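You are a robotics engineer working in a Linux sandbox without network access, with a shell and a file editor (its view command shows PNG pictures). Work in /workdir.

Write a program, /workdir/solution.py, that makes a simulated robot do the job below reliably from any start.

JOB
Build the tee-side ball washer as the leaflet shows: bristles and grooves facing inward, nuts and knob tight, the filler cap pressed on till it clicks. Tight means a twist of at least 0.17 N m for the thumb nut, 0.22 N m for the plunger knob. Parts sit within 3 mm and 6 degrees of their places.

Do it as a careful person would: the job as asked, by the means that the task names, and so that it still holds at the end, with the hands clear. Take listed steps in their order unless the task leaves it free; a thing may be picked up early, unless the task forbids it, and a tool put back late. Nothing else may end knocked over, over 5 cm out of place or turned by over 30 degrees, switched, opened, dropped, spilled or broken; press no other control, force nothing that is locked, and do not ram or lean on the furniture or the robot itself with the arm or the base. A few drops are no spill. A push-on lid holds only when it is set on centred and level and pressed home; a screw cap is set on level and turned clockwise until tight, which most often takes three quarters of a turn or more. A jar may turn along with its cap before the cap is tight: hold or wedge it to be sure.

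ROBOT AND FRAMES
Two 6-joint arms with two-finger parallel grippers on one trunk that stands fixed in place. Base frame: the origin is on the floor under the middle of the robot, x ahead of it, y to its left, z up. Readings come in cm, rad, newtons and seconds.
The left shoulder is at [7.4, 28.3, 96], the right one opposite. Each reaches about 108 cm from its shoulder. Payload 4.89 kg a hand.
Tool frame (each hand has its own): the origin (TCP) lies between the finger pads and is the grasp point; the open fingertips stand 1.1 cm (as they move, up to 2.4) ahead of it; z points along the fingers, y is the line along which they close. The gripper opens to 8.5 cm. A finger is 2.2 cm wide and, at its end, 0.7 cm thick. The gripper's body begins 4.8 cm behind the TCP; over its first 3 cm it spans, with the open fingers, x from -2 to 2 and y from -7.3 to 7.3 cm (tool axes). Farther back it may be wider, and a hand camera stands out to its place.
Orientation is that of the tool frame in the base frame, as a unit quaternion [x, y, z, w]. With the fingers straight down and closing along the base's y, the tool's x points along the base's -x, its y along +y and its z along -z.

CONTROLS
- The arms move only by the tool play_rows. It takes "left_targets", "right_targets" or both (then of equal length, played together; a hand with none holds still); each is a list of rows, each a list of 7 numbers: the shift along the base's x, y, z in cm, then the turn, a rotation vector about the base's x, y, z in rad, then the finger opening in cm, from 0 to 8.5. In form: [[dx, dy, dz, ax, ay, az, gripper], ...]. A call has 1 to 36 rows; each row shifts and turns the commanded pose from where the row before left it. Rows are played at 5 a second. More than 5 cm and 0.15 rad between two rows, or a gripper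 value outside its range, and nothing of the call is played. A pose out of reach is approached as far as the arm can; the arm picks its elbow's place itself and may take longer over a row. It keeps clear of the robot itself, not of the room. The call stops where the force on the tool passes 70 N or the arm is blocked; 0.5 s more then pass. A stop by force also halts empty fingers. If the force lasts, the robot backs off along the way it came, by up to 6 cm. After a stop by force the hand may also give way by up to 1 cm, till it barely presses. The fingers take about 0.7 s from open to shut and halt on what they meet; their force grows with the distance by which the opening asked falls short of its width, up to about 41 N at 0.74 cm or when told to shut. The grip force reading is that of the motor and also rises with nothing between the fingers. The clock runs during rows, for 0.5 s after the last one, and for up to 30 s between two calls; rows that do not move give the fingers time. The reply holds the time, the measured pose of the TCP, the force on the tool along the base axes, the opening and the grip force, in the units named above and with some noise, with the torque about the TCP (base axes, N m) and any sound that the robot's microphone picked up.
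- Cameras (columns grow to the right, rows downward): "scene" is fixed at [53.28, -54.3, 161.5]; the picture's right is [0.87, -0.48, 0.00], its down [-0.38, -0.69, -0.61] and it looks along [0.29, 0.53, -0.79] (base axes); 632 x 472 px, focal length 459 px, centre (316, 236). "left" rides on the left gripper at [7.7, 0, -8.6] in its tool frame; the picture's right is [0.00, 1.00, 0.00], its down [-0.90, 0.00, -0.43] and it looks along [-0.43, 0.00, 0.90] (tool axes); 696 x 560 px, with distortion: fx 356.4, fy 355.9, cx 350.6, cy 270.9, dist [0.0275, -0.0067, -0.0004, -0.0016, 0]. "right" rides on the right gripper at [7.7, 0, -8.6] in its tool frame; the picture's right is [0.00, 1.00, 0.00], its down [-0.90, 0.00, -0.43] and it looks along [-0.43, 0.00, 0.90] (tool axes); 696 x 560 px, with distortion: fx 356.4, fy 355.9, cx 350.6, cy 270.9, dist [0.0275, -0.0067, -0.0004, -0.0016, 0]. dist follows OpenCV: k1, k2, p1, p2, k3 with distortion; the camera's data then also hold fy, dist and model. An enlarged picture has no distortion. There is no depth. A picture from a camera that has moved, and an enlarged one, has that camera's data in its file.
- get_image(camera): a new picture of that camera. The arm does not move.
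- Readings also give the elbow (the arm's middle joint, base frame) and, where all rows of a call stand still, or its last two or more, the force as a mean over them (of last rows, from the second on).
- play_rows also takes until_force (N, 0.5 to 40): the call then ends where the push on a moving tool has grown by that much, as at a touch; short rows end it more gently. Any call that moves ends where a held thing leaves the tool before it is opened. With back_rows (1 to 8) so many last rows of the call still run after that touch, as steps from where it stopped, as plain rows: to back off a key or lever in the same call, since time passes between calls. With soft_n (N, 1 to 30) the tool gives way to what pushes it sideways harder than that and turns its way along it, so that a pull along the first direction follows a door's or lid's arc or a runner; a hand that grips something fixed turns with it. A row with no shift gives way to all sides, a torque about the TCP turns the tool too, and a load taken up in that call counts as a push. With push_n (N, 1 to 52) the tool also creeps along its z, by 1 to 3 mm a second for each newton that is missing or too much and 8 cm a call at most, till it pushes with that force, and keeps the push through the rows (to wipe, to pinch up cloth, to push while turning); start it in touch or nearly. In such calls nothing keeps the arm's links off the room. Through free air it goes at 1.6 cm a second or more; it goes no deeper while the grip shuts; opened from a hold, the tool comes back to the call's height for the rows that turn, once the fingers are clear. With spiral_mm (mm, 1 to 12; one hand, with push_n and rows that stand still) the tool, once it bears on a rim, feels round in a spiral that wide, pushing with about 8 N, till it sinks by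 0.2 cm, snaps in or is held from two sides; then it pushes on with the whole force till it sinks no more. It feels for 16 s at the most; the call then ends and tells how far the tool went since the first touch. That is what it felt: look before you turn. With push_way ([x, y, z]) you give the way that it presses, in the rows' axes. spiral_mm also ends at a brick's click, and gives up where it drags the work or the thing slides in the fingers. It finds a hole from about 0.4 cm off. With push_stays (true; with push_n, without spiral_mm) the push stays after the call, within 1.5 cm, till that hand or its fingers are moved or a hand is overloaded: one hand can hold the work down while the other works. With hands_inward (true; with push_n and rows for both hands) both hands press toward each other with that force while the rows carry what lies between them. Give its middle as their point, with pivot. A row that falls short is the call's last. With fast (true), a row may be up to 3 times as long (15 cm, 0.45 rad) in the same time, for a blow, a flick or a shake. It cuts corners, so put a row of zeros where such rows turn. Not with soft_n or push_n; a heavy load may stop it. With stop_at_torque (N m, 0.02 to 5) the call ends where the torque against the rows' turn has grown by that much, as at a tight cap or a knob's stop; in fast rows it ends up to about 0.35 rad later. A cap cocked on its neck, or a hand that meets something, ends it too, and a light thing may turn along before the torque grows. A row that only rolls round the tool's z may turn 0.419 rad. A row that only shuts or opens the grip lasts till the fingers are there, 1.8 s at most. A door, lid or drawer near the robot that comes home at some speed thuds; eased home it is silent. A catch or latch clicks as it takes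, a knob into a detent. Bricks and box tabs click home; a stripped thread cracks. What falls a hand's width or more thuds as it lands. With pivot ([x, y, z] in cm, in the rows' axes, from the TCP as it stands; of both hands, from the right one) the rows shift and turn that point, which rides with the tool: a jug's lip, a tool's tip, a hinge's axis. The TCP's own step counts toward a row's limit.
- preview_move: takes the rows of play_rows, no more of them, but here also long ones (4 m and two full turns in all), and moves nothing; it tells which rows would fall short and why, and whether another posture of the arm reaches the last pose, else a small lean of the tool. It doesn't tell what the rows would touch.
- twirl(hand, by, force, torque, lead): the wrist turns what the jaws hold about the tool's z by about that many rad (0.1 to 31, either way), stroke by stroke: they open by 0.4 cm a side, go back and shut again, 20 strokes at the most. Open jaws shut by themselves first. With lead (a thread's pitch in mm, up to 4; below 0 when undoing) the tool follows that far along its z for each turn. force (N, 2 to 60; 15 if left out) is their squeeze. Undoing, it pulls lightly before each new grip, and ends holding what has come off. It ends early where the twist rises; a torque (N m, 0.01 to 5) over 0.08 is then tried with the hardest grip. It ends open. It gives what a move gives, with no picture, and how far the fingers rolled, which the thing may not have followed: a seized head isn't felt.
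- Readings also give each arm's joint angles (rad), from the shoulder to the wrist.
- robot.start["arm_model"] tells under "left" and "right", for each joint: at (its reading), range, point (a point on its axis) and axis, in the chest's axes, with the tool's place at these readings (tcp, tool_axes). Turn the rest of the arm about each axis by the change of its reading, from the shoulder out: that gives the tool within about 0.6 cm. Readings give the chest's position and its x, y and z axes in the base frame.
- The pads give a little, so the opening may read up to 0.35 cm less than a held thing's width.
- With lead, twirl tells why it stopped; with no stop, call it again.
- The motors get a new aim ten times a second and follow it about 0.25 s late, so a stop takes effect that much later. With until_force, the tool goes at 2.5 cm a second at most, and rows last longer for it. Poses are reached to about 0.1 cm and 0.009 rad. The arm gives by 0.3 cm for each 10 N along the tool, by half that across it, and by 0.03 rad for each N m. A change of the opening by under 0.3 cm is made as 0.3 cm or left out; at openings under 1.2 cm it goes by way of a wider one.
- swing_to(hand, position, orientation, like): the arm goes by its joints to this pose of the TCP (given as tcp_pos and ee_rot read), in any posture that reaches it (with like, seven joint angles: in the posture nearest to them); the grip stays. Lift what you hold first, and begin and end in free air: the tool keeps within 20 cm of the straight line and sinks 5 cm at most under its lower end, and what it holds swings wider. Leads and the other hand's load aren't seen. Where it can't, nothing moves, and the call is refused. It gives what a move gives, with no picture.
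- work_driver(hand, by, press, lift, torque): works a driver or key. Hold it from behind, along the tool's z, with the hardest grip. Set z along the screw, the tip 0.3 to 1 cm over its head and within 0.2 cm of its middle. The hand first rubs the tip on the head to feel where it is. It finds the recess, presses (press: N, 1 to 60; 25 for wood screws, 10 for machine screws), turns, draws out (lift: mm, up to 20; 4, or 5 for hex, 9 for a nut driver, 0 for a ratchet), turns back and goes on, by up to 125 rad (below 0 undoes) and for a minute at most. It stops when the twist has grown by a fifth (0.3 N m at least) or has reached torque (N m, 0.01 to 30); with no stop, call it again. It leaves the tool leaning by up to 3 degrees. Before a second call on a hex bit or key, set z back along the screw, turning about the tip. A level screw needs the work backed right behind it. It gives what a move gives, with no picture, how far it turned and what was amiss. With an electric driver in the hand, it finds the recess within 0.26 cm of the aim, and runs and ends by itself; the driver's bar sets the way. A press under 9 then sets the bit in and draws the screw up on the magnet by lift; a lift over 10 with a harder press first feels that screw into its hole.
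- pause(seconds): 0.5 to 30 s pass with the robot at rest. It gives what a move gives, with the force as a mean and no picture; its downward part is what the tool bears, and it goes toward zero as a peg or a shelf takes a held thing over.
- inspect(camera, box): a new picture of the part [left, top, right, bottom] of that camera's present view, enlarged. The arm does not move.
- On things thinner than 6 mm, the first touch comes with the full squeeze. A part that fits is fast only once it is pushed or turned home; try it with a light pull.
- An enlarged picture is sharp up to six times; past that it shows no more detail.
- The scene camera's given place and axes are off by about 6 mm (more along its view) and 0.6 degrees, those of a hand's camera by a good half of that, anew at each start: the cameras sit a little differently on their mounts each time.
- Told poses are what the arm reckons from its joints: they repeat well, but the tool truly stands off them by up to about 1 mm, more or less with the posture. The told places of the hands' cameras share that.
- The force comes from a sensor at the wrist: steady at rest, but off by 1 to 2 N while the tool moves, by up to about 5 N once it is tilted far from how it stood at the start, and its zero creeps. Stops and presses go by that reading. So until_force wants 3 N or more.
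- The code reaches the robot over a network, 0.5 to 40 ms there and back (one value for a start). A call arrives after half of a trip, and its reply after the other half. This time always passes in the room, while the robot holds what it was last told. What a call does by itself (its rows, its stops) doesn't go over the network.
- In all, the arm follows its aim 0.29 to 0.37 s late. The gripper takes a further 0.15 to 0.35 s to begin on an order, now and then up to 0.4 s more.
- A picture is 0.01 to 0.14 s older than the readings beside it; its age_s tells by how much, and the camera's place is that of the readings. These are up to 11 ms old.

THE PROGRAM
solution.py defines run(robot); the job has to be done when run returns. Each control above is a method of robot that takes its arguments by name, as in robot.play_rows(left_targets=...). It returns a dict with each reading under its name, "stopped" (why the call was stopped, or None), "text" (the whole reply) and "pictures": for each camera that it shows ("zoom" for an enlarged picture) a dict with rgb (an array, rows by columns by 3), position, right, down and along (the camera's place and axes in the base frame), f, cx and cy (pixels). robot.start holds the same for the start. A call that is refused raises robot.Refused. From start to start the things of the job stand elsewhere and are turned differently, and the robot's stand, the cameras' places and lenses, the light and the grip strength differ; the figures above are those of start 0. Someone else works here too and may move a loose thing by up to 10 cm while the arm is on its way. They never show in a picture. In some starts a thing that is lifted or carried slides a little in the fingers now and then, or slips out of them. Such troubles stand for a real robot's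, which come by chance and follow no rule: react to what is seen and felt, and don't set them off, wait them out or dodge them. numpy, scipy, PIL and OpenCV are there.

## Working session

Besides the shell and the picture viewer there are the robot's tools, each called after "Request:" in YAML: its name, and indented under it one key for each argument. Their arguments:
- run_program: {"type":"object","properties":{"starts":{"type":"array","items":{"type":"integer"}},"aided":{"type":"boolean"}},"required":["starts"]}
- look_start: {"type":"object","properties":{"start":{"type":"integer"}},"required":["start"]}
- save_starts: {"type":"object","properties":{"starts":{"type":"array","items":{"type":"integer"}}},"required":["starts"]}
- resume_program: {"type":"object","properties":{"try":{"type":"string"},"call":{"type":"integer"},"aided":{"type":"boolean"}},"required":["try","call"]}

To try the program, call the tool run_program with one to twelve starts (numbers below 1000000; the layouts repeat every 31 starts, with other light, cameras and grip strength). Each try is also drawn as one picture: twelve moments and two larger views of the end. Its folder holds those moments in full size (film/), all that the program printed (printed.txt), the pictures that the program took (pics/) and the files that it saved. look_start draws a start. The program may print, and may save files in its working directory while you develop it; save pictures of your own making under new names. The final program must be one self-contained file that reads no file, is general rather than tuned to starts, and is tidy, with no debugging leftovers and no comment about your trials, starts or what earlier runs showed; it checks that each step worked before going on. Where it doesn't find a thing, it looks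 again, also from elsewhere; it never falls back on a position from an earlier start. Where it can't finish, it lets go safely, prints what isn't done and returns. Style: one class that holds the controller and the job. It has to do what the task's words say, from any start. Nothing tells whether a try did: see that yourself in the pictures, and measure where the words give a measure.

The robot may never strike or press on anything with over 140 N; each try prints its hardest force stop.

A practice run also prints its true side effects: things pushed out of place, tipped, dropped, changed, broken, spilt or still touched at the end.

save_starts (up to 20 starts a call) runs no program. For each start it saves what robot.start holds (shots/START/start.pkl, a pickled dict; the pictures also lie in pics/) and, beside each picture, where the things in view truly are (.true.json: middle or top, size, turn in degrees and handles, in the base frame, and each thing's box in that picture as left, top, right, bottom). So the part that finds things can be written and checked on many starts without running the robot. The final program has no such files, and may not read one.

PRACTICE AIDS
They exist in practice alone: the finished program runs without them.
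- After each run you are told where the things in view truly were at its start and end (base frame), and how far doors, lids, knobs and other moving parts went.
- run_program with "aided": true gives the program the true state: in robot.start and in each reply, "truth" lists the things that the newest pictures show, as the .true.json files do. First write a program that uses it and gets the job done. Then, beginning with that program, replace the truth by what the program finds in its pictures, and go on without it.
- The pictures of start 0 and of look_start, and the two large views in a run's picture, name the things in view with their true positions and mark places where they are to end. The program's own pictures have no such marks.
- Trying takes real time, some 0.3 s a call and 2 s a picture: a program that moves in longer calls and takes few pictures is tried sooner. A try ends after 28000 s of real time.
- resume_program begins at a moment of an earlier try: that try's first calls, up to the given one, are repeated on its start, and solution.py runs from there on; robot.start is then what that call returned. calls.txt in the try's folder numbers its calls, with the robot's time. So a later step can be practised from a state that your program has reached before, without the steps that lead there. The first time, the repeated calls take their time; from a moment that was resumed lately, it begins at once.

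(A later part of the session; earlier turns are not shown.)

```bash
cd /workdir; cat src/b_vision.py src/c_find.py
```

```text
# ---------------------------------------------------------------- pictures

def make_view(picture, mount):
    """A picture with its camera; mount.error is that camera's correction."""
    axes = np.array([picture['right'], picture['down'], picture['along']], float).T
    levels = [np.asarray(picture['rgb'], np.float32)]
    for _ in range(4):
        levels.append(cv2.pyrDown(levels[-1]))
    return Record(levels=levels, told=pose(picture['position'], Rotation.from_matrix(axes).as_matrix()),
                  mount=mount, f=np.array([picture['f'], picture.get('fy', picture['f'])], float),
                  centre=np.array([picture['cx'], picture['cy']]) - 0.5,
                  size=np.array(levels[0].shape[1::-1]), hidden=[], colours=None)


def camera_of(view):
    return view.told @ view.mount.error


def project(view, points):
    C = camera_of(view)
    q = (np.asarray(points, float) - C[:3, 3]) @ C[:3, :3]
    return q[..., :2] / np.maximum(q[..., 2:], 0.1) * view.f + view.centre


def rays(view, pixels):
    n = (np.asarray(pixels, float) - view.centre) / view.f
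    return unit(np.concatenate([n, np.ones_like(n[..., :1])], -1) @ camera_of(view)[:3, :3].T)


def at_height(view, pixels, z):
    eye, d = camera_of(view)[:3, 3], rays(view, pixels)
    return eye + d * (z - eye[2]) / np.minimum(d[..., 2:], -1e-3)


def sample(image, pixels):
    pixels = np.asarray(pixels, np.float32)
    return cv2.remap(image, pixels[..., 0], pixels[..., 1], cv2.INTER_LINEAR, borderMode=cv2.BORDER_REPLICATE)


def in_picture(view, pixels, border=3):
    return ((pixels > border) & (pixels < view.size - 1 - border)).all(-1)


def screened(points, eye, bodies):
    """Which points are hidden from the eye by the bodies: (solids, pose, margin) each."""
    hidden = np.zeros(len(points), bool)
    for solids, T, margin in bodies:
        start = (points - T[:3, 3]) @ T[:3, :3]
        way = (eye - T[:3, 3]) @ T[:3, :3] - start
        along = unit(way)
        for solid in solids:
            to = solid.middle - start
            aside = (to * to).sum(1) - np.maximum((to * along).sum(1), 0) ** 2
            near = np.flatnonzero((aside < (solid.radius + margin) ** 2) & ~hidden)
            if len(near):
                outside = start[near] @ solid.planes[:, :3].T + solid.planes[:, 3] - margin
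                rate = way[near] @ solid.planes[:, :3].T
                cut = -outside / np.where(abs(rate) < 1e-9, 1e-9, rate)
                enter = np.where(rate <= -1e-9, cut, 0).max(1).clip(0)
                leave = np.where(rate > -1e-9, cut, 1).min(1).clip(None, 1)
                hidden[near[enter < leave]] = True
    return hidden


def visible_edges(view, kind, T, others):
    """The model's edge samples that show in a view, and which of them are outlines."""
    shape, eye = MODELS[kind], camera_of(view)[:3, 3]
    edges = shape.edges
    to_eye = apply(inverse(T), eye) - edges[:, 0]
    front_1, front_2 = (to_eye * edges[:, 2]).sum(1) > 0, (to_eye * edges[:, 3]).sum(1) > 0
    outline = front_1 != front_2
    keep = outline | (front_1 & ((edges[:, 2] * edges[:, 3]).sum(1) < 0.6))
    edges, outline = edges[keep], outline[keep]
    points = apply(T, edges[:, 0])
    keep = in_picture(view, project(view, points))
    bodies = [(shape.solids, T, -0.025)] + view.hidden + [(MODELS[o.kind].solids, o.pose, 0.03) for o in others]
    keep[keep] = ~screened(points[keep], eye, bodies)
    return edges[keep], outline[keep]


def find_edges(view, points, directions, reach):
    """The strongest near edge across each sample: its pixel, its normal and its strength."""
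    pixels = project(view, points)
    along = unit(project(view, points + 0.01 * directions) - pixels)
    normal = along[:, ::-1] * (-1, 1)
    scale = view.f[0] / np.linalg.norm(points.mean(0) - camera_of(view)[:3, 3])
    reach = max(reach * scale, 2.0)
    octave = int(np.clip(np.log2(reach / 4), 0, 4))
    step = 0.5 * 2 ** octave
    count = int(reach / step) + 4
    across = np.arange(-count, count + 1) * step
    line = pixels[:, None] + across[None, :, None] * normal[:, None]
    profile = sum(sample(view.levels[octave], (line + k * step * along[:, None]) / 2 ** octave)
                  for k in (-3, 0, 3)) / 3
    slope = np.linalg.norm(gaussian_filter1d(profile, 1.4, axis=1, order=1), axis=2)
    peak = np.zeros_like(slope, bool)
    peak[:, 1:-1] = (slope[:, 1:-1] >= slope[:, :-2]) & (slope[:, 1:-1] > slope[:, 2:])
    merit = np.sqrt(slope) * peak * np.exp(-0.5 * (across / reach) ** 2) * (abs(across) <= reach)
    best, rows = merit.argmax(1).clip(1, len(across) - 2), np.arange(len(points))
    a, b, c = (slope[rows, best + k] for k in (-1, 0, 1))
    offset = across[best] + step * np.clip(0.5 * (a - c) / (a - 2 * b + c - 1e-9), -1, 1)
    return pixels + offset[:, None] * normal, along, b * (merit[rows, best] > 0), 1 / scale


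def fit(views, kind, T, spread, reaches, others=(), axes=np.eye(3), pivot=None, mount=None):
    """Fits a model's edges to the views.

    spread tells how far the pose may be off: three shifts and three turns, in the given axes and about
    the pivot. With a mount, that camera's correction is fitted too. The result has the pose, the share
    of the model's edges that were found, and their number.
    """
    T = T.copy()
    centre = MODELS[kind].middle if pivot is None else apply(inverse(T), pivot)
    stiffness = 1 / np.square(np.r_[spread, [0.4] * 3, [0.008] * 3][:12 if mount else 6])
    gone = np.zeros(len(stiffness))
    for reach in reaches:
        about, slopes, gaps, noise, strong, chosen = apply(T, centre), [], [], [], [], []
        for view in views:
            edges, outline = visible_edges(view, kind, T, others)
            if reach > 0.08:
                edges, outline = edges[outline], outline[outline]
            if len(edges) < 4:
                continue
            points, C = apply(T, edges[:, 0]), camera_of(view)
            pixels, along, strength, pixel_size = find_edges(view, points, edges[:, 1] @ T[:3, :3].T, reach)
            normal = unit(np.cross(rays(view, pixels), rays(view, pixels + along)))
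            slope = [normal @ axes, np.cross(points - about, normal) @ axes]
            if mount:
                slope += [-normal @ C[:3, :3], -np.cross(points - C[:3, 3], normal) @ C[:3, :3]]
            slopes.append(np.hstack(slope))
            gaps.append(((points - C[:3, 3]) * normal).sum(1))
            noise.append(np.full(len(points), 0.012 + 0.5 * pixel_size))
            strong.append(strength > 1.3)
            chosen.append(outline)
        if not slopes:
            return Record(pose=T, found=0.0, count=0, gap=1.0, evidence=0.0, creases=0.0)
        slopes, gaps, noise, strong, chosen = map(np.concatenate, (slopes, gaps, noise, strong, chosen))
        width, step = np.maximum(noise, reach / 4), np.zeros(len(gone))
        for _ in range(8):
            weight = strong * np.where(chosen, 1, 0.5) / (width ** 2 + (gaps + slopes @ step) ** 2) / 4
            step = -np.linalg.solve((slopes.T * weight) @ slopes + np.diag(stiffness),
                                    (slopes.T * weight) @ gaps + stiffness * gone)
        gone += step
        T = shifted(turned(T, axes @ step[3:6], about), axes @ step[:3])
        if mount:
            mount.error = mount.error @ pose(step[6:9], step[9:])
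    left = abs(gaps + slopes @ step)
    hit = strong & (left < 1.6 * noise)
    return Record(pose=T, found=float(hit[chosen].mean()) if chosen.any() else 0.0, count=int(chosen.sum()),
                  evidence=float((np.where(chosen, 1, 0.5) * (hit - 0.5)).sum() / len(views) / 60),
                  creases=float(hit[~chosen].mean()) if (~chosen).any() else 0.0,
                  gap=float(np.median(left[strong])) if strong.any() else 1.0)


# ---------------------------------------------------------------- finding things

BENCH_COLOUR = np.array([78.0, 92.0, 112.0])


def ramp(value, start, end):
    return np.clip((value - start) / (end - start), 0, 1)


def bench_colour(view):
    """The colour that the bench has in a wide view."""
    grid = np.stack(np.meshgrid(np.arange(64.0, 100), np.arange(-45.0, 50), BENCH), -1).reshape(-1, 3)
    pixels = project(view, grid)
    colours = sample(view.levels[1], pixels[in_picture(view, pixels)][None] / 2)[0]
    colour = np.median(colours, 0)
    for _ in range(3):
        off = np.log((colours + 8) / (colour + 8))
        colour = np.median(colours[np.ptp(off, axis=1) < np.percentile(np.ptp(off, axis=1), 60)], 0)
    return colour


def colours_of(view):
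    """For each colour, how much each pixel has of it."""
    if view.colours is None:
        image = cv2.GaussianBlur(view.levels[0], (0, 0), 0.9) * (BENCH_COLOUR / view.mount.bench) + 8
        r, g, b = np.log(image).astype(np.float32).transpose(2, 0, 1)
        red, blue, light = r - g, b - (r + g) / 2, np.maximum(np.maximum(r, g), b) - np.float32(np.log(120))
        green = ramp(red + 0.65 * blue, -0.1, -0.2) * ramp(blue, -0.35, -0.2) * ramp(red, -0.15, -0.25)
        scarlet = ramp(red + 0.3 * blue, 0.17, 0.3)
        warm = ramp(blue, 0.02, -0.1) * (1 - scarlet) * (1 - green)
        gold = np.maximum(ramp(red + 0.33 * blue, -0.01, -0.07) * ramp(blue, -0.08, -0.2), ramp(blue, -0.55, -0.75))
        plain = (1 - green) * (1 - scarlet) * (1 - warm)
        black = plain * ramp(light + 3 * blue, 0.12, -0.18) * ramp(light, -0.15, -0.35)
        white = (1 - green) * (1 - scarlet) * ramp(light - 2 * blue.clip(0), 0.0, 0.2) * ramp(blue, -0.2, -0.1) \
            * ramp(red, 0.07, 0.02)
        deep_blue = ramp(blue, 0.38, 0.5)
        view.colours = dict(green=green, red=scarlet, brass=warm * gold, yellow=warm * gold, black=black,
                            wood=warm * (1 - gold) * (1 - white), white=white, blue=deep_blue,
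                            bench=plain * (1 - black) * (1 - white) * (1 - deep_blue) * ramp(blue, 0.08, 0.14))
    return view.colours


def paint(canvas, to_pixels, solids, T):
    for solid in solids:
        outline = cv2.convexHull((to_pixels(apply(T, solid.corners)) * 16).astype(np.int32))
        cv2.fillConvexPoly(canvas, outline, 1, cv2.LINE_8, 4)
    return canvas


def blocked(view, others=()):
    """The pixels that the fingers or the other things take up."""
    canvas = np.zeros(view.size[::-1], np.uint8)
    for solids, T, _ in view.hidden + [(MODELS[o.kind].solids, o.pose, 0) for o in others]:
        if (apply(inverse(camera_of(view)) @ T, solids[0].corners)[:, 2] > 0.5).all():
            paint(canvas, lambda points: project(view, points).clip(-2000, 2000), solids, T)
    return cv2.dilate(canvas, np.ones((3, 3))) > 0


def contrast_template(mask, rim):
    """Weights that give the mean inside a mask less the mean in a band around it."""
    band = cv2.dilate(mask, cv2.getStructuringElement(cv2.MORPH_ELLIPSE, (2 * rim + 1,) * 2)) - mask
    return (mask / max(mask.sum(), 1) - band / max(band.sum(), 1)).astype(np.float32)


CELL, CORNER, CELLS = 0.2, np.array([48.0, -80.0]), (380, 800)      # the plan: rows along x, columns along y


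def cell_place(cells):
    return CORNER + CELL * np.asarray(cells, float)


def place_cell(points):
    return ((np.asarray(points)[..., :2] - CORNER) / CELL).round().astype(int).clip(0, np.array(CELLS) - 1)


def plan_map(views, colour, z, others=()):
    """The bench from above: how much of a colour the views see at height z."""
    total, count = np.zeros(CELLS, np.float32), np.zeros(CELLS, np.float32)
    for view in views:
        C = camera_of(view)
        lens = np.array([[view.f[0], 0, view.centre[0]], [0, view.f[1], view.centre[1]], [0, 0, 1]])
        H = lens @ C[:3, :3].T @ np.array([CELL * Y, CELL * X, (*CORNER, z) - C[:3, 3]]).T
        free = (~blocked(view, others)).astype(np.float32)
        layers = np.dstack([colours_of(view)[colour] * free, free])
        layers = cv2.warpPerspective(layers.astype(np.float32), H, CELLS[::-1],
                                     flags=cv2.INTER_LINEAR | cv2.WARP_INVERSE_MAP)
        total += layers[..., 0]
        count += layers[..., 1]
    return total / np.maximum(count, 0.5)


def largest_region(mask):
    """The convex hull of the largest patch of a mask, as a mask."""
    contours = cv2.findContours(mask.astype(np.uint8), cv2.RETR_EXTERNAL, cv2.CHAIN_APPROX_SIMPLE)[0]
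    region = np.zeros(mask.shape, np.uint8)
    if contours:
        cv2.fillConvexPoly(region, cv2.convexHull(max(contours, key=cv2.contourArea)), 1)
    return region > 0


def morph(mask, operation, size):
    shape = cv2.getStructuringElement(cv2.MORPH_ELLIPSE, (int(size / CELL) | 1,) * 2)
    return cv2.morphologyEx(mask.astype(np.uint8), operation, shape) > 0


def surroundings(views, others):
    """The usable bench top, and points on what stays put: the leaflet and the low wooden stands."""
    plain = plan_map(views, 'bench', BENCH, others) > 0.7
    (x0, y0), (x1, y1) = place_cell((68, -45)), place_cell((100, 50))
    rows = np.flatnonzero(morph(plain[:, y0:y1].mean(1, keepdims=True) > 0.3, cv2.MORPH_OPEN, 2.0))
    columns = np.flatnonzero(morph(plain[x0:x1].mean(0, keepdims=True) > 0.7, cv2.MORPH_OPEN, 2.0))
    bench = np.zeros(CELLS, bool)
    bench[rows.min(initial=x0):rows.max(initial=x1), columns.min(initial=y0):columns.max(initial=y1)] = True
    white = (plan_map(views, 'white', BENCH, others) > 0.45) & bench
    white[:place_cell((92, 0))[0]] = False
    leaflet = largest_region(morph(white, cv2.MORPH_CLOSE, 2.0))
    columns = np.flatnonzero(leaflet.any(0))[::4]
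    foot = ring(cell_place(np.c_[leaflet.argmax(0)[columns], columns]), BENCH)
    bench &= ~np.maximum.accumulate(leaflet, 0)
    wood = (plan_map(views, 'wood', BENCH + 1, others) > 0.55) & morph(bench, cv2.MORPH_ERODE, 1.5)
    wood = morph(wood, cv2.MORPH_OPEN, 0.6)
    count, labels = cv2.connectedComponents(wood.astype(np.uint8))
    wood &= (np.bincount(labels.ravel(), minlength=count) * CELL ** 2 > 2.0)[labels]
    board = largest_region(morph(wood, cv2.MORPH_OPEN, 4.0))
    if board.any():
        corners = cv2.boxPoints(cv2.minAreaRect(cv2.findNonZero(board.astype(np.uint8))))
        board = cv2.fillConvexPoly(np.zeros(CELLS, np.uint8), corners.round().astype(np.int32), 1) > 0
    cloud = [foot + (0.3 * h, 0, h) for h in np.arange(0, 32.0, 0.8)]
    for mask, height in ((board, 1.0), (wood & ~morph(board, cv2.MORPH_DILATE, 1.5), 1.2)):
        cells = np.argwhere(mask)
        rim = ~morph(mask, cv2.MORPH_ERODE, 0.6)[mask]
        cloud.append(ring(cell_place(cells[rim | (cells % 2 == 0).all(1)]), BENCH + height))
        cloud.append(ring(cell_place(cells[rim]), BENCH + height / 2))
    return Record(top=bench, cloud=np.concatenate(cloud))


def coloured(kind):
    return [solid for solid in MODELS[kind].solids if solid.colour == PARTS[kind].colour]


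def resting(kind, rotation, at):
    """The pose of a thing that lies on the bench, turned so, with its middle over a place."""
    shape = MODELS[kind]
    T = pose(turn=rotation[:3, :3])
    return shifted(T, np.r_[at[:2] - apply(T, shape.middle)[:2], BENCH - apply(T, shape.corners)[:, 2].min()])


def sightings(views, kind, area, others=()):
    """Likely poses of a kind of thing in the wide views, each with a score, the best first."""
    part, shape = PARTS[kind], MODELS[kind]
    plan = plan_map(views, part.colour, BENCH + part.seen_at, others)
    size = int((shape.radius + 1.5) / CELL)
    best, poses, which = np.full(CELLS, -1, np.float32), [], np.zeros(CELLS, int)
    for degrees in [0] if part.round else range(0, 360 if kind == 'rack' else 180, 6):
        poses.append(resting(kind, level(0, 0, 0, degrees) @ part.rests[0], np.zeros(2)))
        tops = [s for s in coloured(kind) if apply(poses[-1], s.corners)[:, 2].max() > BENCH + part.seen_at - 1.5]
        mask = paint(np.zeros((2 * size + 1,) * 2, np.uint8), lambda p: p[:, 1::-1] / CELL + size, tops, poses[-1])
        score = cv2.filter2D(plan, -1, contrast_template(mask, 4))
        which[score > best], best = len(poses) - 1, np.maximum(best, score)
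    best[~area] = -1
    found = []
    while len(found) < 8 and best.max() > 0.15:
        cell = np.unravel_index(best.argmax(), CELLS)
        found.append((float(best[cell]), shifted(poses[which[cell]], (*cell_place(cell), 0))))
        cv2.circle(best, (int(cell[1]), int(cell[0])), int(min(4, 1.6 * np.median(shape.half)) / CELL), -1, -1)
    return found


def silhouette_search(views, kind, near, slack, rotations, heights, others):
    """For each rotation, the pose near a place at which the thing's outline best fits its colour."""
    shape, solids = MODELS[kind], coloured(kind)
    cell = max(shape.radius / 28, 0.07)
    rim = max(2, int(0.45 / cell))
    size = int(1.25 * shape.radius / cell) + rim + 1
    span = np.arange(-slack, slack + 1e-6, max(cell, slack / 14))
    grid = np.stack(np.meshgrid(near[0] + span, near[1] + span, heights), -1).reshape(-1, 3)
    middle, crops = grid.mean(0), []
    for view in views:
        centre = project(view, middle)
        scale = cell * view.f[0] / (apply(inverse(camera_of(view)), middle)[2])
        if scale <= 0 or not in_picture(view, centre, -10):
            continue
        shifts = ((project(view, grid) - centre) / scale).round().astype(int)
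        reach = abs(shifts).max()
        amount = np.where(blocked(view, others), 0.4, colours_of(view)[PARTS[kind].colour]).astype(np.float32)
        warp = np.c_[np.eye(2) * scale, centre - (size + reach) * scale]
        crop = cv2.warpAffine(cv2.GaussianBlur(amount, (0, 0), 0.4 * scale), warp, (2 * (size + reach) + 1,) * 2,
                              flags=cv2.INTER_LINEAR | cv2.WARP_INVERSE_MAP, borderValue=0.4)
        crops.append((view, centre, scale, crop, shifts + reach))
    found = []
    for R in rotations if crops else ():
        T, score = shifted(R, middle - apply(R, shape.middle)), 0
        for view, centre, scale, crop, shifts in crops:
            mask = paint(np.zeros((2 * size + 1,) * 2, np.uint8),
                         lambda p: (project(view, p) - centre) / scale + size, solids, T)
            match = cv2.matchTemplate(crop, contrast_template(mask, rim), cv2.TM_CCORR)
            score = score + match[shifts[:, 1], shifts[:, 0]] / len(crops)
        bottom = grid[:, 2] - middle[2] + apply(T, shape.corners)[:, 2].min()
        score = score - 0.5 * (BENCH - 0.15 - bottom).clip(0)
        found.append((float(score.max()), shifted(T, grid[score.argmax()] - middle)))
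    return sorted(found, key=lambda item: -item[0])


def recognise(views, kind, guess, slack, others, tall=False, quick=False):
    """The pose of a loose thing near a guess, from two or more views; None if it isn't there."""
    part, shape = PARTS[kind], MODELS[kind]
    near = apply(guess, shape.middle)
    turns = [level(0, 0, 0, degrees) for degrees in range(0, 360, 15 if part.round else 5)]
    flat = [turn @ rest for rest in part.rests for turn in turns]
    leaning = [turn @ lean @ rest for rest in part.rests for lean in part.leans for turn in turns]
    best = None
    for rotations in [flat] if quick else [flat, leaning]:
        rotations = distinct(kind, rotations)
        lift = [apply(resting(kind, R, near), shape.middle)[2] for R in rotations] or [near[2]]
        heights = np.arange(min(lift), max(lift) + (14.0 if tall else 1.3), 0.5 if tall else 0.25)
        chosen = []
        for overlap, T in silhouette_search(views, kind, near, slack, rotations, heights, others):
            if len(chosen) < (1 if quick else 3) and overlap > 0.25 and all(apart(kind, T, other) > 12 for _, other in chosen):
                chosen.append((overlap, T))
        for overlap, T in chosen:
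            for twin in part.twins:
                start = turned(T, T[:3, :3] @ twin, apply(T, shape.middle))
                result = fit(views, kind, start, [0.5] * 3 + [0.15] * 3, (0.35, 0.25, 0.15, 0.1, 0.07, 0.05, 0.04),
                             others)
                sunk = max(0.0, BENCH - 0.08 - apply(result.pose, shape.corners)[:, 2].min())
                result.merit = result.evidence - sunk + 0.3 * overlap
                result.overlap = overlap
                if result.count > 15 and (best is None or result.merit > best.merit):
                    best = result
        if best and best.found > 0.85 and best.overlap > 0.6:
            break
    return best if best and best.found > 0.55 else None


def apart(kind, A, B):
    """The angle between two attitudes of a thing, not counting turns that leave its outline alike."""
    part = PARTS[kind]
    twins = [B[:3, :3] @ pose(turn=twin)[:3, :3] for twin in (*part.twins, *part.alike)]
    if part.round:
        return min(angle(A[:3, 2], R[:, 2]) for R in twins)
    return min(np.degrees(np.arccos(np.clip(((A[:3, :3] * R).sum() - 1) / 2, -1, 1))) for R in twins)


def distinct(kind, rotations):
    """The rotations without those that give the same outline as an earlier one."""
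    part, seen, kept = PARTS[kind], set(), []
    for R in rotations:
        forms = [R @ pose(turn=twin) for twin in (*part.twins, *part.alike)]
        keys = [tuple((form[:3, 2:3] if part.round else form[:3, :3]).round(2).ravel() + 0.0) for form in forms]
        if keys[0] not in seen:
            kept.append(R)
        seen.update(keys)
    return kept
```

```bash
cd /workdir; cat src/d_arm.py src/e_plan.py
```

```text
# ---------------------------------------------------------------- arm and gripper

CAMERA = frame((7.6, 0, -8.7), (-0.43, 0, 0.903), (-0.903, 0, -0.43))      # in the tool frame
TOOL_LENGTH, WRIST_LINK, SIDE_STEP = 24.2, 10.0, 13.4
STRETCH, ROLL = 80.6, 2.97                      # limits of shoulder-to-wrist distance and last joint
WIDE = 8.5


def posture(hand, at, z):
    """The wrist of an arm whose tool stands at a place and points along z."""
    wrist = at - TOOL_LENGTH * z
    d = wrist - hand.base
    heading = np.arctan2(d[1], d[0]) + hand.side * np.arcsin(min(1, SIDE_STEP / np.hypot(d[0], d[1])))
    ahead = np.array([np.cos(heading), np.sin(heading), 0])
    link = unit(np.cross(z, np.cross(Z, ahead)))
    heel = wrist - WRIST_LINK * link
    stretch = np.hypot((heel - hand.base) @ ahead, heel[2] - hand.base[2])
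    return Record(wrist=wrist, heel=heel, link=link, ahead=ahead, stretch=stretch)


def roll_of(hand, T):
    link = posture(hand, T[:3, 3], T[:3, 2]).link
    return float(np.arctan2(np.cross(-link, T[:3, 0]) @ T[:3, 2], -link @ T[:3, 0]))


def rolled(hand, at, z, roll):
    """The tool pose at which the last joint stands at roll."""
    link = posture(hand, at, z).link
    return frame(at, z, np.sin(roll) * link - np.cos(roll) * np.cross(z, link))


def reaches(hand, T, spare=0.0):
    return (24 < posture(hand, T[:3, 3], T[:3, 2]).stretch < STRETCH - spare
            and abs(roll_of(hand, T)) < ROLL - 0.03 * spare and T[2, 2] < -0.3)


def fingertip(opening):
    """How far the fingertips stand ahead of the TCP."""
    return float(np.sqrt(5.75 ** 2 - (3.7 - (WIDE - opening) / 2) ** 2) - 3.3)


def gripper_boxes(opening):
    """Rows of x, y and z ranges in the tool frame, and the room that each box wants."""
    tip, inner = fingertip(opening), opening / 2
    rows = [(-2.0, 2.0, -7.3, 7.3, -11.0, -7.0, 0.4), (-2.0, 2.0, -3.8, 3.8, -7.0, -5.2, 0.3),
            (-4.2, 4.2, -4.2, 4.2, -20.0, -10.8, 0.5), (2.0, 10.3, -1.8, 1.8, -12.0, -8.6, 0.5),
            (-5.7, -2.0, -2.5, 2.5, -12.4, -8.7, 0.5)]
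    for x, thick, back, front, room in ((1.1, 0.7, tip - 0.6, tip, 0), (1.1, 1.3, tip - 4.3, tip - 0.6, 0),
                                        (1.9, 3.2, -7.0, tip - 4.0, 0.2)):
        rows += [(-x, x, inner, inner + thick, back, front, room), (-x, x, -inner - thick, -inner, back, front, room)]
    rows = np.array(rows)
    low, high = rows[:, 0:6:2], rows[:, 1:6:2]
    signs = np.array([(x, y, z) for x in (-1, 1) for y in (-1, 1) for z in (-1, 1)])
    middle, half = (low + high) / 2, (high - low) / 2
    return Record(middle=middle, half=half, room=rows[:, 6], corners=middle[:, None] + half[:, None] * signs)


def box_distance(points, middle, half):
    if not len(points):
        return 99.0
    out = abs(points - middle) - half
    return float((np.linalg.norm(out.clip(0), axis=1) + out.max(1).clip(None, 0)).min())


def clearance(hand, T, boxes, cloud, enough=3.0):
    """The room between the hand and the cloud, and between the hand and the bench."""
    corners = apply(T, boxes.corners)
    arm = posture(hand, T[:3, 3], T[:3, 2])
    joints = np.array([arm.wrist, arm.heel])
    over_bench = min((corners[..., 2].min(1) - boxes.room).min(), joints[:, 2].min() - 8) - BENCH
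    high = cloud[cloud[:, 2] > joints[:, 2].min() - 8 - enough]
    room = min([enough] + [box_distance(high, joint, 0) - 8 for joint in joints])
    low, top = corners.min((0, 1)) - enough, corners.max((0, 1)) + enough
    cloud = cloud[cloud[:, 2] > low[2]]
    local = apply(inverse(T), cloud[((cloud > low) & (cloud < top)).all(1)])
    for middle, half, wanted in zip(boxes.middle, boxes.half, boxes.room):
        near = local[abs(local[:, 2] - middle[2]) < half[2] + enough]
        room = min(room, box_distance(near, middle, half) - wanted)
    return room, over_bench


def load_clearance(kind, T, cloud, enough=3.0):
    """The room around a carried thing, the bench included."""
    shape = MODELS[kind]
    bottom = apply(T, shape.corners)[:, 2].min()
    near = apply(inverse(T), cloud[cloud[:, 2] > bottom - enough])
    return min(enough, bottom - BENCH, box_distance(near, shape.middle, shape.half))


def glide(hand, A, B, step=4.6, turn=0.14):
    """Poses from A to B, slower at both ends, with the last joint going the direct way."""
    roll_a, roll_b = roll_of(hand, A), roll_of(hand, B)
    lean = swing(A[:3, 2], B[:3, 2])

    def between(s):
        z = pose(turn=lean * s)[:3, :3] @ A[:3, 2]
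        return rolled(hand, A[:3, 3] + s * (B[:3, 3] - A[:3, 3]), z, roll_a + s * (roll_b - roll_a))

    probes = [between(s) for s in np.linspace(0, 1, 9)]
    fastest = 8 * max(np.linalg.norm(turn_between(a, b)) for a, b in zip(probes, probes[1:]))
    count = int(np.ceil(max(np.linalg.norm(B[:3, 3] - A[:3, 3]) / step, fastest / turn) - 0.02))
    if count <= 0:
        return []
    return [between(s) for s in (np.arange(count) + 0.5) / count] + [B]


def line(A, B, step=1.0, turn=0.1):
    """Evenly spaced poses along the straight way from A to B."""
    shift, rotation = B[:3, 3] - A[:3, 3], turn_between(A, B)
    count = max(1, int(np.ceil(max(np.linalg.norm(shift) / step, np.linalg.norm(rotation) / turn))))
    return [shifted(turned(A, rotation * s, A[:3, 3]), shift * s) for s in np.arange(1, count + 1) / count]


def drawn_in(hand, T):
    """The pose, moved toward the shoulder as far as needed to be within reach."""
    at, z, roll = T[:3, 3].copy(), T[:3, 2], roll_of(hand, T)
    for _ in range(40):
        arm = posture(hand, at, z)
        if arm.stretch < STRETCH:
            break
        at -= 0.7 * arm.ahead
    return rolled(hand, at, z, roll)


# ---------------------------------------------------------------- grasps

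def grasps(kind, T):
    """Tool poses that take a thing from above or aslant, each with its grip and a cost."""
    part, R = PARTS[kind], T[:3, :3]
    for hold in part.grips:
        at, tip = apply(T, hold.at), fingertip(hold.width)
        across = [R @ hold.across]
        if part.round:
            first = unit(np.cross(Z, R[:, 2])) if 3 < angle(R[:, 2], Z) < 177 else R[:, 1]
            across = [pose(turn=R[:, 2] * a)[:3, :3] @ first for a in np.radians(np.arange(0, 180, 15))]
        for y in across:
            if abs(y[2]) > 0.5:
                continue
            down = unit(y * y[2] - Z)
            square = [z for z in (R[:, 2], -R[:, 2]) if z[2] < -0.5 and abs(z @ y) < 0.1]
            slants = [pose(turn=y * a)[:3, :3] @ down for a in np.radians(np.arange(-64, 65, 8))]
            for z in square + [z for z in slants if all(angle(z, other) > 4 for other in square)]:
                G = frame(at, z, y)
                slope, steep = G[2, 0], -z[2]
                height = at[2] - BENCH - 0.07 - abs(y[2]) * (hold.width / 2 + 1.4)
                asides = [0.0]
                if abs(slope) > 0.2:
                    asides.append(np.sign(slope) * max(0.0, 1.1 - min(height, 1.0) / (abs(slope) + steep)))
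                for aside in set(asides):
                    deepest = min(hold.depth, (height - 1.1 * abs(slope) + aside * slope) / steep)
                    for depth in (deepest, deepest - 0.1, deepest - 0.25, deepest - 0.45):
                        if depth < min(0.3 * hold.depth, 0.3):
                            break
                        tool = shifted(G, z * (depth - tip) + G[:3, 0] * aside)
                        cost = hold.cost + angle(z, -Z) / 20 + 2 * (1 - depth / hold.depth) + 0.5 * abs(aside)
                        for half_turn in (0, 180):
                            yield Record(tool=tool @ level(0, 0, 0, half_turn), hold=hold, cost=cost, aside=aside)


def forms(kind, T, step=15):
    """The poses that count as the same as T."""
    part, middle = PARTS[kind], MODELS[kind].middle
    if part.round:
        return [T @ level(0, 0, 0, degrees) for degrees in range(0, 360, step)]
    return [T] + [T @ turned(np.eye(4), turn, middle) for turn in part.alike]


def gripped(kind, T, hold):
    """A thing's pose in the tool frame once the pads have centred and squared it."""
    at, across = apply(T, hold.at), T[:3, :3] @ hold.across
    if PARTS[kind].round:
        across = unit(Y - T[:3, 2] * T[1, 2])
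    return shifted(turned(T, swing(across, Y * np.sign(across[1])), at), -Y * at[1])


def set_down_attitudes(kind, T, across):
    """The attitudes in which a held thing can be set down, each with a cost: upright is best."""
    part, axis = PARTS[kind], T[:3, 2]
    ups = [(rest[2, :3], 0.0) for rest in part.rests[:1]] if part.lean < 50 else []
    ups += [(-up, cost) for up, cost in ups if any(abs(turn[2]) < 0.1 for turn in part.alike)]
    if part.round:
        sideways = unit(np.cross(across, axis))
        sideways = T[:3, :3].T @ sideways * np.sign(sideways[2] + 1e-6)
        rise = part.rests[1][2, 2]
        ups.append((sideways * np.sqrt(1 - rise ** 2) + Z * rise, 6.0 if axis[2] < -0.5 else 12.0))
    ups.append((T[2, :3] if part.lean >= 50 or axis[2] < -0.9 else None, 14.0))
    for up, cost in ups:
        if up is not None:
            yield turned(T, swing(T[:3, :3] @ up, Z), T[:3, 3]), cost
```

```bash
cd /workdir; cat src/m_core.py; cat dev/tail.py dev/build.sh dev/x1.py
```

```text
class Washer:
    """The controller and the job."""

    def __init__(self, robot):
        self.robot = robot
        self.reading = robot.start
        chest = pose(robot.start['chest position'], np.array(robot.start['chest axes'], float).T)
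        self.hands = []
        for name, side in (('left', 1), ('right', -1)):
            lens = robot.start['pictures'][name]
            self.hands.append(Record(
                name=name, side=side, base=apply(chest, robot.start['arm_model'][name]['point'][0]),
                opening=WIDE, held=None, mount=Record(error=np.eye(4), bench=None), f=lens['f'],
                centre=np.array([lens['cx'], lens['cy']]), size=np.array(np.shape(lens['rgb'])[1::-1])))
        self.left, self.right = self.hands
        self.things = []                        # each with a kind, a pose and a state
        self.tub = None
        self.bench = Record(top=np.ones(CELLS, bool), cloud=np.zeros((0, 3)))
        self.misses = []                        # places where a close look found nothing
        self.surveys = 0

    # ------------------------------------------------------------ moving

    def read(self, hand, what):
        return np.array(self.reading[f'{hand.name}_{what}'], float)

    def tool(self, hand):
        return pose(self.read(hand, 'tcp_pos'), Rotation.from_quat(self.read(hand, 'ee_rot')).as_matrix())

    def rows(self, hand, poses):
        poses = [self.tool(hand), *poses]
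        return [[*map(float, b[:3, 3] - a[:3, 3]), *map(float, turn_between(a, b)), float(hand.opening)]
                for a, b in zip(poses, poses[1:])]

    def send(self, rows, **options):
        """Plays the rows of one or both hands; tells why they stopped, or None."""
        count = max(map(len, rows.values()))
        rows = {f'{name}_targets': r + [[0] * 6 + r[-1][6:]] * (count - len(r)) for name, r in rows.items()}
        for first in range(0, count, 36):
            self.reading = self.robot.play_rows(**{k: r[first:first + 36] for k, r in rows.items()}, **options)
            if self.reading['stopped']:
                return self.reading['stopped']
        return None

    def play(self, hand, poses, opening=None, **options):
        if opening is not None:
            hand.opening = float(np.clip(opening, 0, WIDE))
        return self.send({hand.name: self.rows(hand, poses or [self.tool(hand)])}, **options)

    def move(self, hand, poses, opening=None, **options):
        """Plays a move that has to run to its end."""
        stopped = self.play(hand, poses, opening, **options)
        if stopped:
            raise RuntimeError(stopped)

    def cloud(self, without=()):
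        """Points on everything that stands on the bench."""
        return np.concatenate([self.bench.cloud] + [apply(thing.pose, MODELS[thing.kind].cloud)
                                                    for thing in self.others(*without)])

    def others(self, *without):
        return [thing for thing in self.things if thing.state != 'held' and not any(thing is w for w in without)]

    def room(self, hand, T, boxes, cloud):
        """The room that the hand and its load have at a pose."""
        room = min(clearance(hand, T, boxes, cloud))
        if hand.held:
            room = min(room, load_clearance(hand.held.kind, T @ hand.held.in_hand, cloud))
        return room

    def route(self, hand, goal, opening):
        """Poses that lead to a goal over everything that stands in the way."""
        start, cloud = self.tool(hand), self.cloud()
        boxes = gripper_boxes(hand.held.hold.width if hand.held else max(opening, hand.opening))
        ends = [(T[:3, 3], self.room(hand, T, boxes, cloud)) for T in (start, goal)]

        def free(T):
            wanted = min([2.2] + [room - 0.15 + 0.25 * np.linalg.norm(T[:2, 3] - at[:2]) for at, room in ends])
            return reaches(hand, T, -0.5) and self.room(hand, T, boxes, cloud) >= wanted

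        for height in [0, *np.arange(min(start[2, 3], goal[2, 3]) + 3, 124, 3.0)]:
            corners = [start, *(drawn_in(hand, shifted(T, Z * (height - T[2, 3])))
                                for T in (start, goal) if T[2, 3] < height), goal]
            legs = list(zip(corners, corners[1:]))
            if all(free(T) for a, b in legs for T in glide(hand, a, b, 2.0, 0.12)[:-1]):
                return [T for a, b in legs for T in glide(hand, a, b)]
        raise RuntimeError(f'the {hand.name} hand has no free way')

    def travel(self, hand, goal, opening=None):
        """Takes a hand to a pose, once the other one is out of its way."""
        other = self.right if hand is self.left else self.left
        if self.tool(other)[1, 3] * other.side < 44 or self.tool(other)[0, 3] > 56:
            self.park(other)
        self.go(hand, goal, opening)

    def go(self, hand, goal, opening=None):
        opening = hand.opening if opening is None else opening
        self.move(hand, self.route(hand, goal, opening) + [goal], opening)
        if np.linalg.norm(self.tool(hand)[:3, 3] - goal[:3, 3]) > 1.0:
            raise RuntimeError(f'the {hand.name} hand fell short')

    def park(self, hand):
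        roll = np.clip(roll_of(hand, self.tool(hand)), -2.0, 2.0)
        self.go(hand, rolled(hand, np.array([46.0, 47.0 * hand.side, 108.0]), -Z, roll))

    # ------------------------------------------------------------ looking

    def look(self, hand, at=None, radius=None):
        """A picture without distortion: of the whole view, or enlarged around a place."""
        T, half = self.tool(hand), hand.size / 2
        middle = half
        if at is not None:
            q = apply(inverse(T @ CAMERA), at)
            half = half * np.clip(hand.f * radius * np.linalg.norm(q) / max(q[2], 1) ** 2 / half[1], 1 / 6, 1)
            middle = np.clip(q[:2] / max(q[2], 1) * hand.f + hand.centre, half, hand.size - half)
        box = [int(round(v)) for v in (*(middle - half), *(middle + half))]
        view = make_view(self.robot.inspect(camera=hand.name, box=box)['pictures']['zoom'], hand.mount)
        fingers = gripper_boxes(float(self.read(hand, 'opening'))).corners[5:]
        view.hidden = [([convex(corners) for corners in fingers], T, 0.06)]
        return view

    def viewpoint(self, hand, at, distance, unlike=(), roll=None, without=()):
        """A tool pose from which the camera sees a place, from another side than the given eyes."""
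        now, cloud, boxes = self.tool(hand), self.cloud(), gripper_boxes(WIDE)
        wish, keen = (roll_of(hand, now), 0.8) if roll is None else (roll, 5.0)
        outward = unit((at - hand.base) * (1, 1, 0))
        options = []
        for lean in np.radians((0, 16, 32, 46, 58, -16)):
            z = outward * np.sin(lean) - Z * np.cos(lean)
            for turn in (np.clip(wish, -2.8, 2.8), *np.linspace(-2.8, 2.8, 9)):
                R = rolled(hand, at - z * 10, z, turn)[:3, :3]
                for aside in (0, -0.38, 0.38):
                    ray = R @ unit(np.array([-0.25, aside, 1]))
                    for far in (1, 1.35, 1.8):
                        T = pose(at - ray * distance * far - R @ CAMERA[:3, 3], R)
                        alike = sum(max(0, 36 - angle(ray, at - eye)) / 4 for eye in unlike)
                        options.append(((angle(ray, -Z) / 25) ** 2 + keen * abs(turn - wish) + alike + 4 * (far - 1)
                                        + abs(lean) + np.linalg.norm(T[:3, 3] - now[:3, 3]) / 40, T))
        bodies = [(MODELS[o.kind].solids, o.pose, 0.8) for o in self.others(*without) if o.state != 'loose']
        usable = []
        for _, T in sorted(options, key=lambda option: option[0]):
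            if reaches(hand, T, 1.0) and T[2, 3] > BENCH + 8 and min(clearance(hand, T, boxes, cloud)) > 2.2:
                if not screened(at[None] + Z, (T @ CAMERA)[:3, 3], bodies)[0]:
                    return T
                usable.append(T)
        if not usable:
            raise RuntimeError(f'the {hand.name} camera cannot get near enough')
        return usable[0]

    def close_views(self, hand, at, radius, count=2, without=()):
        views = []
        for _ in range(count):
            eyes = [view.told[:3, 3] for view in views]
            self.travel(hand, self.viewpoint(hand, at, 17 + 0.7 * radius, eyes, without=without), WIDE)
            views.append(self.look(hand, at, radius))
        return views

    def wide_views(self):
        """Four pictures of the whole bench; each further survey takes them from elsewhere."""
        x, slant, shift = ((69, 0.05, 0), (66, 0.12, -6), (73, 0.0, 6))[self.surveys % 3]
        self.surveys += 1
        views = []
        for places in ((44, -16), (15, -45)):
            rows = {}
            for hand, y in zip(self.hands, places):
                goal = frame((x, y + shift, 121), (slant, 0, -1), Y)
                way, hand.opening = self.route(hand, goal, WIDE), WIDE
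                rows[hand.name] = self.rows(hand, way + [goal])
            self.send(rows)
            views += [self.look(hand) for hand in self.hands]
        for k, hand in enumerate(self.hands):
            hand.mount.bench = np.mean([bench_colour(view) for view in views[k::2]], 0)
        return views

    def add(self, kind, T, state):
        self.things.append(Record(kind=kind, pose=T, state=state))
        return self.things[-1]

    def standing(self, views, kind, others=()):
        """The pose of the tub or the brush block, which stand level on the bench; None if it isn't seen."""
        best = None
        for _, T in sightings(views, kind, self.bench.top, others)[:2]:
            for twin in PARTS[kind].twins:
                result = fit(views, kind, T @ pose(turn=twin), (1, 1, 1e-4, 1e-5, 1e-5, 0.1),
                             (1.0, 0.8, 0.6, 0.4, 0.3, 0.2), others)
                if best is None or result.evidence > best.evidence:
                    best = result
        return best.pose if best and best.found > 0.4 else None

    def set_tub(self, T):
        for thing in self.things:
            if thing.state == 'fitted':
                thing.pose = T @ inverse(self.tub.pose) @ thing.pose
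        self.tub.pose = T

    def calibrate(self, hand, rolls):
        """Finds how the hand's camera truly sits, from views of the tub all round."""
        at, views = apply(self.tub.pose, (0, 0, FLANGE + 0.5)), []
        if roll_of(hand, self.tool(hand)) > 0:
            rolls = rolls[::-1]
        for k, roll in enumerate(rolls):
            eyes = [view.told[:3, 3] for view in views[-1:]]
            self.travel(hand, self.viewpoint(hand, at, (21, 32)[k % 2], eyes, roll, [self.tub]), WIDE)
            views.append(self.look(hand, at, 9.5))
        results = []
        for twin in PARTS['tub'].twins:
            hand.mount.error, before = hand.mount.error.copy(), hand.mount.error
            results.append(fit(views, 'tub', self.tub.pose @ pose(turn=twin), (1, 1, 1e-4, 1e-5, 1e-5, 0.1),
                               (1.0, 0.7, 0.5, 0.35, 0.25, 0.15, 0.1, 0.07, 0.05, 0.04, 0.04),
                               self.others(self.tub), mount=hand.mount))
            results[-1].error, hand.mount.error = hand.mount.error, before
        best = max(results, key=lambda result: result.found)
        if best.found < 0.7:
            raise RuntimeError('the tub does not show clearly')
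        hand.mount.error = best.error
        self.set_tub(best.pose)
        return best

    def take_stock(self, views):
        """Finds the loose parts in the wide views."""
        self.things = [thing for thing in self.things if thing.state != 'loose']
        self.bench = surroundings(views, self.others())
        area = morph(self.bench.top, cv2.MORPH_ERODE, 1.0)
        for kind in ('cover', 'gasket', 'paddle', 'strip', 'rail', 'knob', 'bumper', 'cap', 'nut'):
            wanted = sum(k == kind for k, _ in STEPS) - sum(thing.kind == kind for thing in self.things)
            if wanted <= 0:
                continue
            ranked, others = [], self.others()
            for score, T in sightings(views, kind, area, others)[:wanted + 2]:
                result = recognise(views, kind, T, 0.8, others, quick=True)
                at = apply(T, MODELS[kind].middle)
                score -= 0.2 * sum(k == kind and np.linalg.norm((at - p)[:2]) < 1.5 for k, p in self.misses)
                ranked.append((score + 0.5 * result.overlap, result.pose) if result else (score, T))
            for score, T in sorted(ranked, key=lambda item: -item[0])[:wanted]:
                if score > 0.25:
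                    self.add(kind, T, 'loose')

    def nearer_hand(self, at):
        return min(self.hands, key=lambda hand: np.linalg.norm((at - hand.base)[:2]) - 6 * (hand is self.right))

    def locate(self, thing):
        """Measures a loose thing from near by; tells whether it is there."""
        shape = MODELS[thing.kind]
        at = apply(thing.pose, shape.middle)
        views = self.close_views(self.nearer_hand(at), at, shape.radius + 2.5, without=[thing])
        result = recognise(views, thing.kind, thing.pose, 1.6, self.others(thing))
        if result:
            thing.pose = result.pose
        return result

    def find(self, kind):
        """A thing of this kind that is still to be fitted, with its pose measured."""
        for _ in range(4):
            for thing in [t for t in self.things if t.kind == kind and t.state in ('racked', 'loose')]:
                if thing.state == 'racked' or self.locate(thing):
                    return thing
                self.misses.append((kind, apply(thing.pose, MODELS[kind].middle)))
                self.things = [other for other in self.things if other is not thing]
            self.take_stock(self.wide_views())
        raise RuntimeError(f'the {PARTS[kind].name} is not to be seen')

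    def get_bearings(self):
        """Finds the tub and the brush block, sets the cameras right and finds the other parts."""
        for _ in range(3):
            views = self.wide_views()
            tub = self.standing(views, 'tub')
            rack = None if tub is None else self.standing(views, 'rack', [Record(kind='tub', pose=tub)])
            if rack is not None:
                break
        else:
            raise RuntimeError('the tub or the brush block is not to be seen')
        self.tub = self.add('tub', tub, 'standing')
        block = self.add('rack', rack, 'standing')
        self.bench = surroundings(views, self.others())
        for hand in self.hands[::-1]:
            self.calibrate(hand, (-2.2, -0.7, 0.7, 2.2))
        at = apply(rack, (0, 0, 9))
        close = self.close_views(self.nearer_hand(at), at, 14, without=[block])
        rack = fit(close, 'rack', rack, (1, 1, 1e-4, 1e-5, 1e-5, 0.1), (0.8, 0.6, 0.4, 0.3, 0.2, 0.12), [self.tub]).pose
        block.kind, block.pose = 'block', rack
        for kind, T in RACKED:
            self.add(kind, rack @ T, 'racked')
        self.take_stock(views)


# ================= dev tail
import pickle, time, traceback, json
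np.set_printoptions(precision=3, suppress=True, linewidth=200)
LOG = open('log.txt', 'w')
def log(*a):
    print(f'[{W.robot.n} {W.reading["clock"]:.0f}s]', *a, file=LOG, flush=True)
def ps(T): return f"{T[:3,3].round(2)} yaw {yaw_of(T):.1f} tilt {angle(T[:3,2],Z):.1f}"
def fs(r): return 'None' if r is None else f"{ps(r.pose)} found {r.found:.2f} n {r.count} cr {r.creases:.2f} ev {r.evidence:.2f} ov {getattr(r,'overlap',0):.2f}"
def extra(r):
    return ' | '.join(l for l in r['text'].split('\n') if l and not l.startswith(('left', 'right', 'clock', 'chest', 'truth', 'picture')))[:400]
def state(hand):
    r = W.reading; h = hand.name
    return f"{r[h+'_tcp_pos']} F {r[h+'_force']} T {r[h+'_ft_torque']} op {r[h+'_opening']} gf {r[h+'_grip_force']} {extra(r)}"
class Proxy:
    def __init__(s, robot, n): s.r = robot; s.n = n; s.start = robot.start; s.Refused = robot.Refused; s.truth = {}
    def __getattr__(s, name):
        f = getattr(s.r, name)
        def g(**kw):
            out = f(**kw); s.n += 1
            opts = {k: v for k, v in kw.items() if not k.endswith('targets')}
            if name in ('inspect', 'get_image'):
                if out.get('truth'): s.truth = out['truth']
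            elif out.get('stopped') or opts or extra(out):
                W.reading = out
                h = kw.get('hand') or ('left' if 'left_targets' in kw else 'right')
                log('   call', name, h, opts, state(W.left if h == 'left' else W.right))
            return out
        return g
def save_state(tag):
    d = {k: v for k, v in W.__dict__.items() if k not in ('robot', 'reading')}
    pickle.dump((d, W.reading | {'pictures': None}), open(f'state_{W.robot.n}.pkl', 'wb')); log('SAVED', tag)
def wrap(name, before=None, after=None):
    f = getattr(Washer, name)
    def g(self, *a, **k):
        if before: before(self, *a, **k)
        t = time.process_time()
        try: r = f(self, *a, **k)
        except Exception as e:
            log('   EXC in', name, repr(e)); raise
        if after: after(self, r, time.process_time() - t, *a, **k)
        return r
    setattr(Washer, name, g)
_fit = fit
VIEWS = []
def fit(views, kind, T, *a, **k):
    r = _fit(views, kind, T, *a, **k)
    if k.get('axes') is not None or len(views) == 1:
        log('   fit', kind, [v.n for v in views], fs(r), 'moved', (r.pose[:3, 3] - T[:3, 3]).round(2), np.degrees(turn_between(T, r.pose)).round(1))
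        pickle.dump(([(v.n, v.mount, v.hidden) for v in views], kind, T, a, k, r), open(f'fit_{views[-1].n}_{kind}.pkl', 'wb'))
    return r
_recognise = recognise
def recognise(views, kind, *a, **k):
    t = time.process_time(); r = _recognise(views, kind, *a, **k)
    if not k.get('quick'):
        log('   recognise', kind, [v.n for v in views], fs(r), f'{time.process_time()-t:.1f}s')
        pickle.dump(([(v.n, v.mount, v.hidden) for v in views], kind, None, a, k, r), open(f'rec_{views[-1].n}_{kind}.pkl', 'wb'))
    return r
def _tag(self, r, t, *a, **k): r.n = self.robot.n
wrap('look', after=_tag)
wrap('calibrate', after=lambda s, r, t, hand, *a: log('calibrate', hand.name, fs(r), hand.mount.error[:3, 3], turn_between(np.eye(4), hand.mount.error) * 1000))
def _stock(s, r, t, views):
    pickle.dump(([(v.n, v.mount, v.hidden) for v in views], s.things, s.bench), open(f'stock_{s.robot.n}.pkl', 'wb'))
    log(f'stock {t:.1f}s', [v.n for v in views], '; '.join(f"{x.kind} {apply(x.pose, MODELS[x.kind].middle).round(1)} {yaw_of(x.pose):.0f}/{angle(x.pose[:3,2],Z):.0f}" for x in s.things if x.state in ('loose', 'standing')))
wrap('take_stock', after=_stock)
def begin(robot, resume=None):
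    global W
    if resume:
        W = Washer.__new__(Washer); d, reading = pickle.load(open(resume, 'rb')); W.__dict__.update(d)
        W.robot = Proxy(robot, int(resume.split('_')[-1][:-4])); W.reading = reading
    else:
        W = Washer(Proxy(robot, 0))
    return W
#!/bin/bash
cd /workdir; cat $(ls src/[a-y]_*.py) ${1:+dev/tail.py dev/$1} > solution.py; python -m py_compile solution.py && wc -l solution.py
def run(robot):
    w=begin(robot)
    try:
        w.get_bearings()
        save_state('bearings')
        for t in list(w.things):
            if t.state=='loose': w.locate(t)
        save_state('located')
        h=w.left; T=rolled(h,np.array([70.,20,105]),-Z,1.0); w.travel(h,T)
        for ax in range(3):
            out=[]
            for i in range(14):
                row=[0,0,0,0,0,0,8.5]; row[ax]=0.02
                w.send({'left':[row]}); out.append(w.tool(h)[:3,3]-T[:3,3])
            log(np.array(out).T)
    except Exception: log(traceback.format_exc())
```

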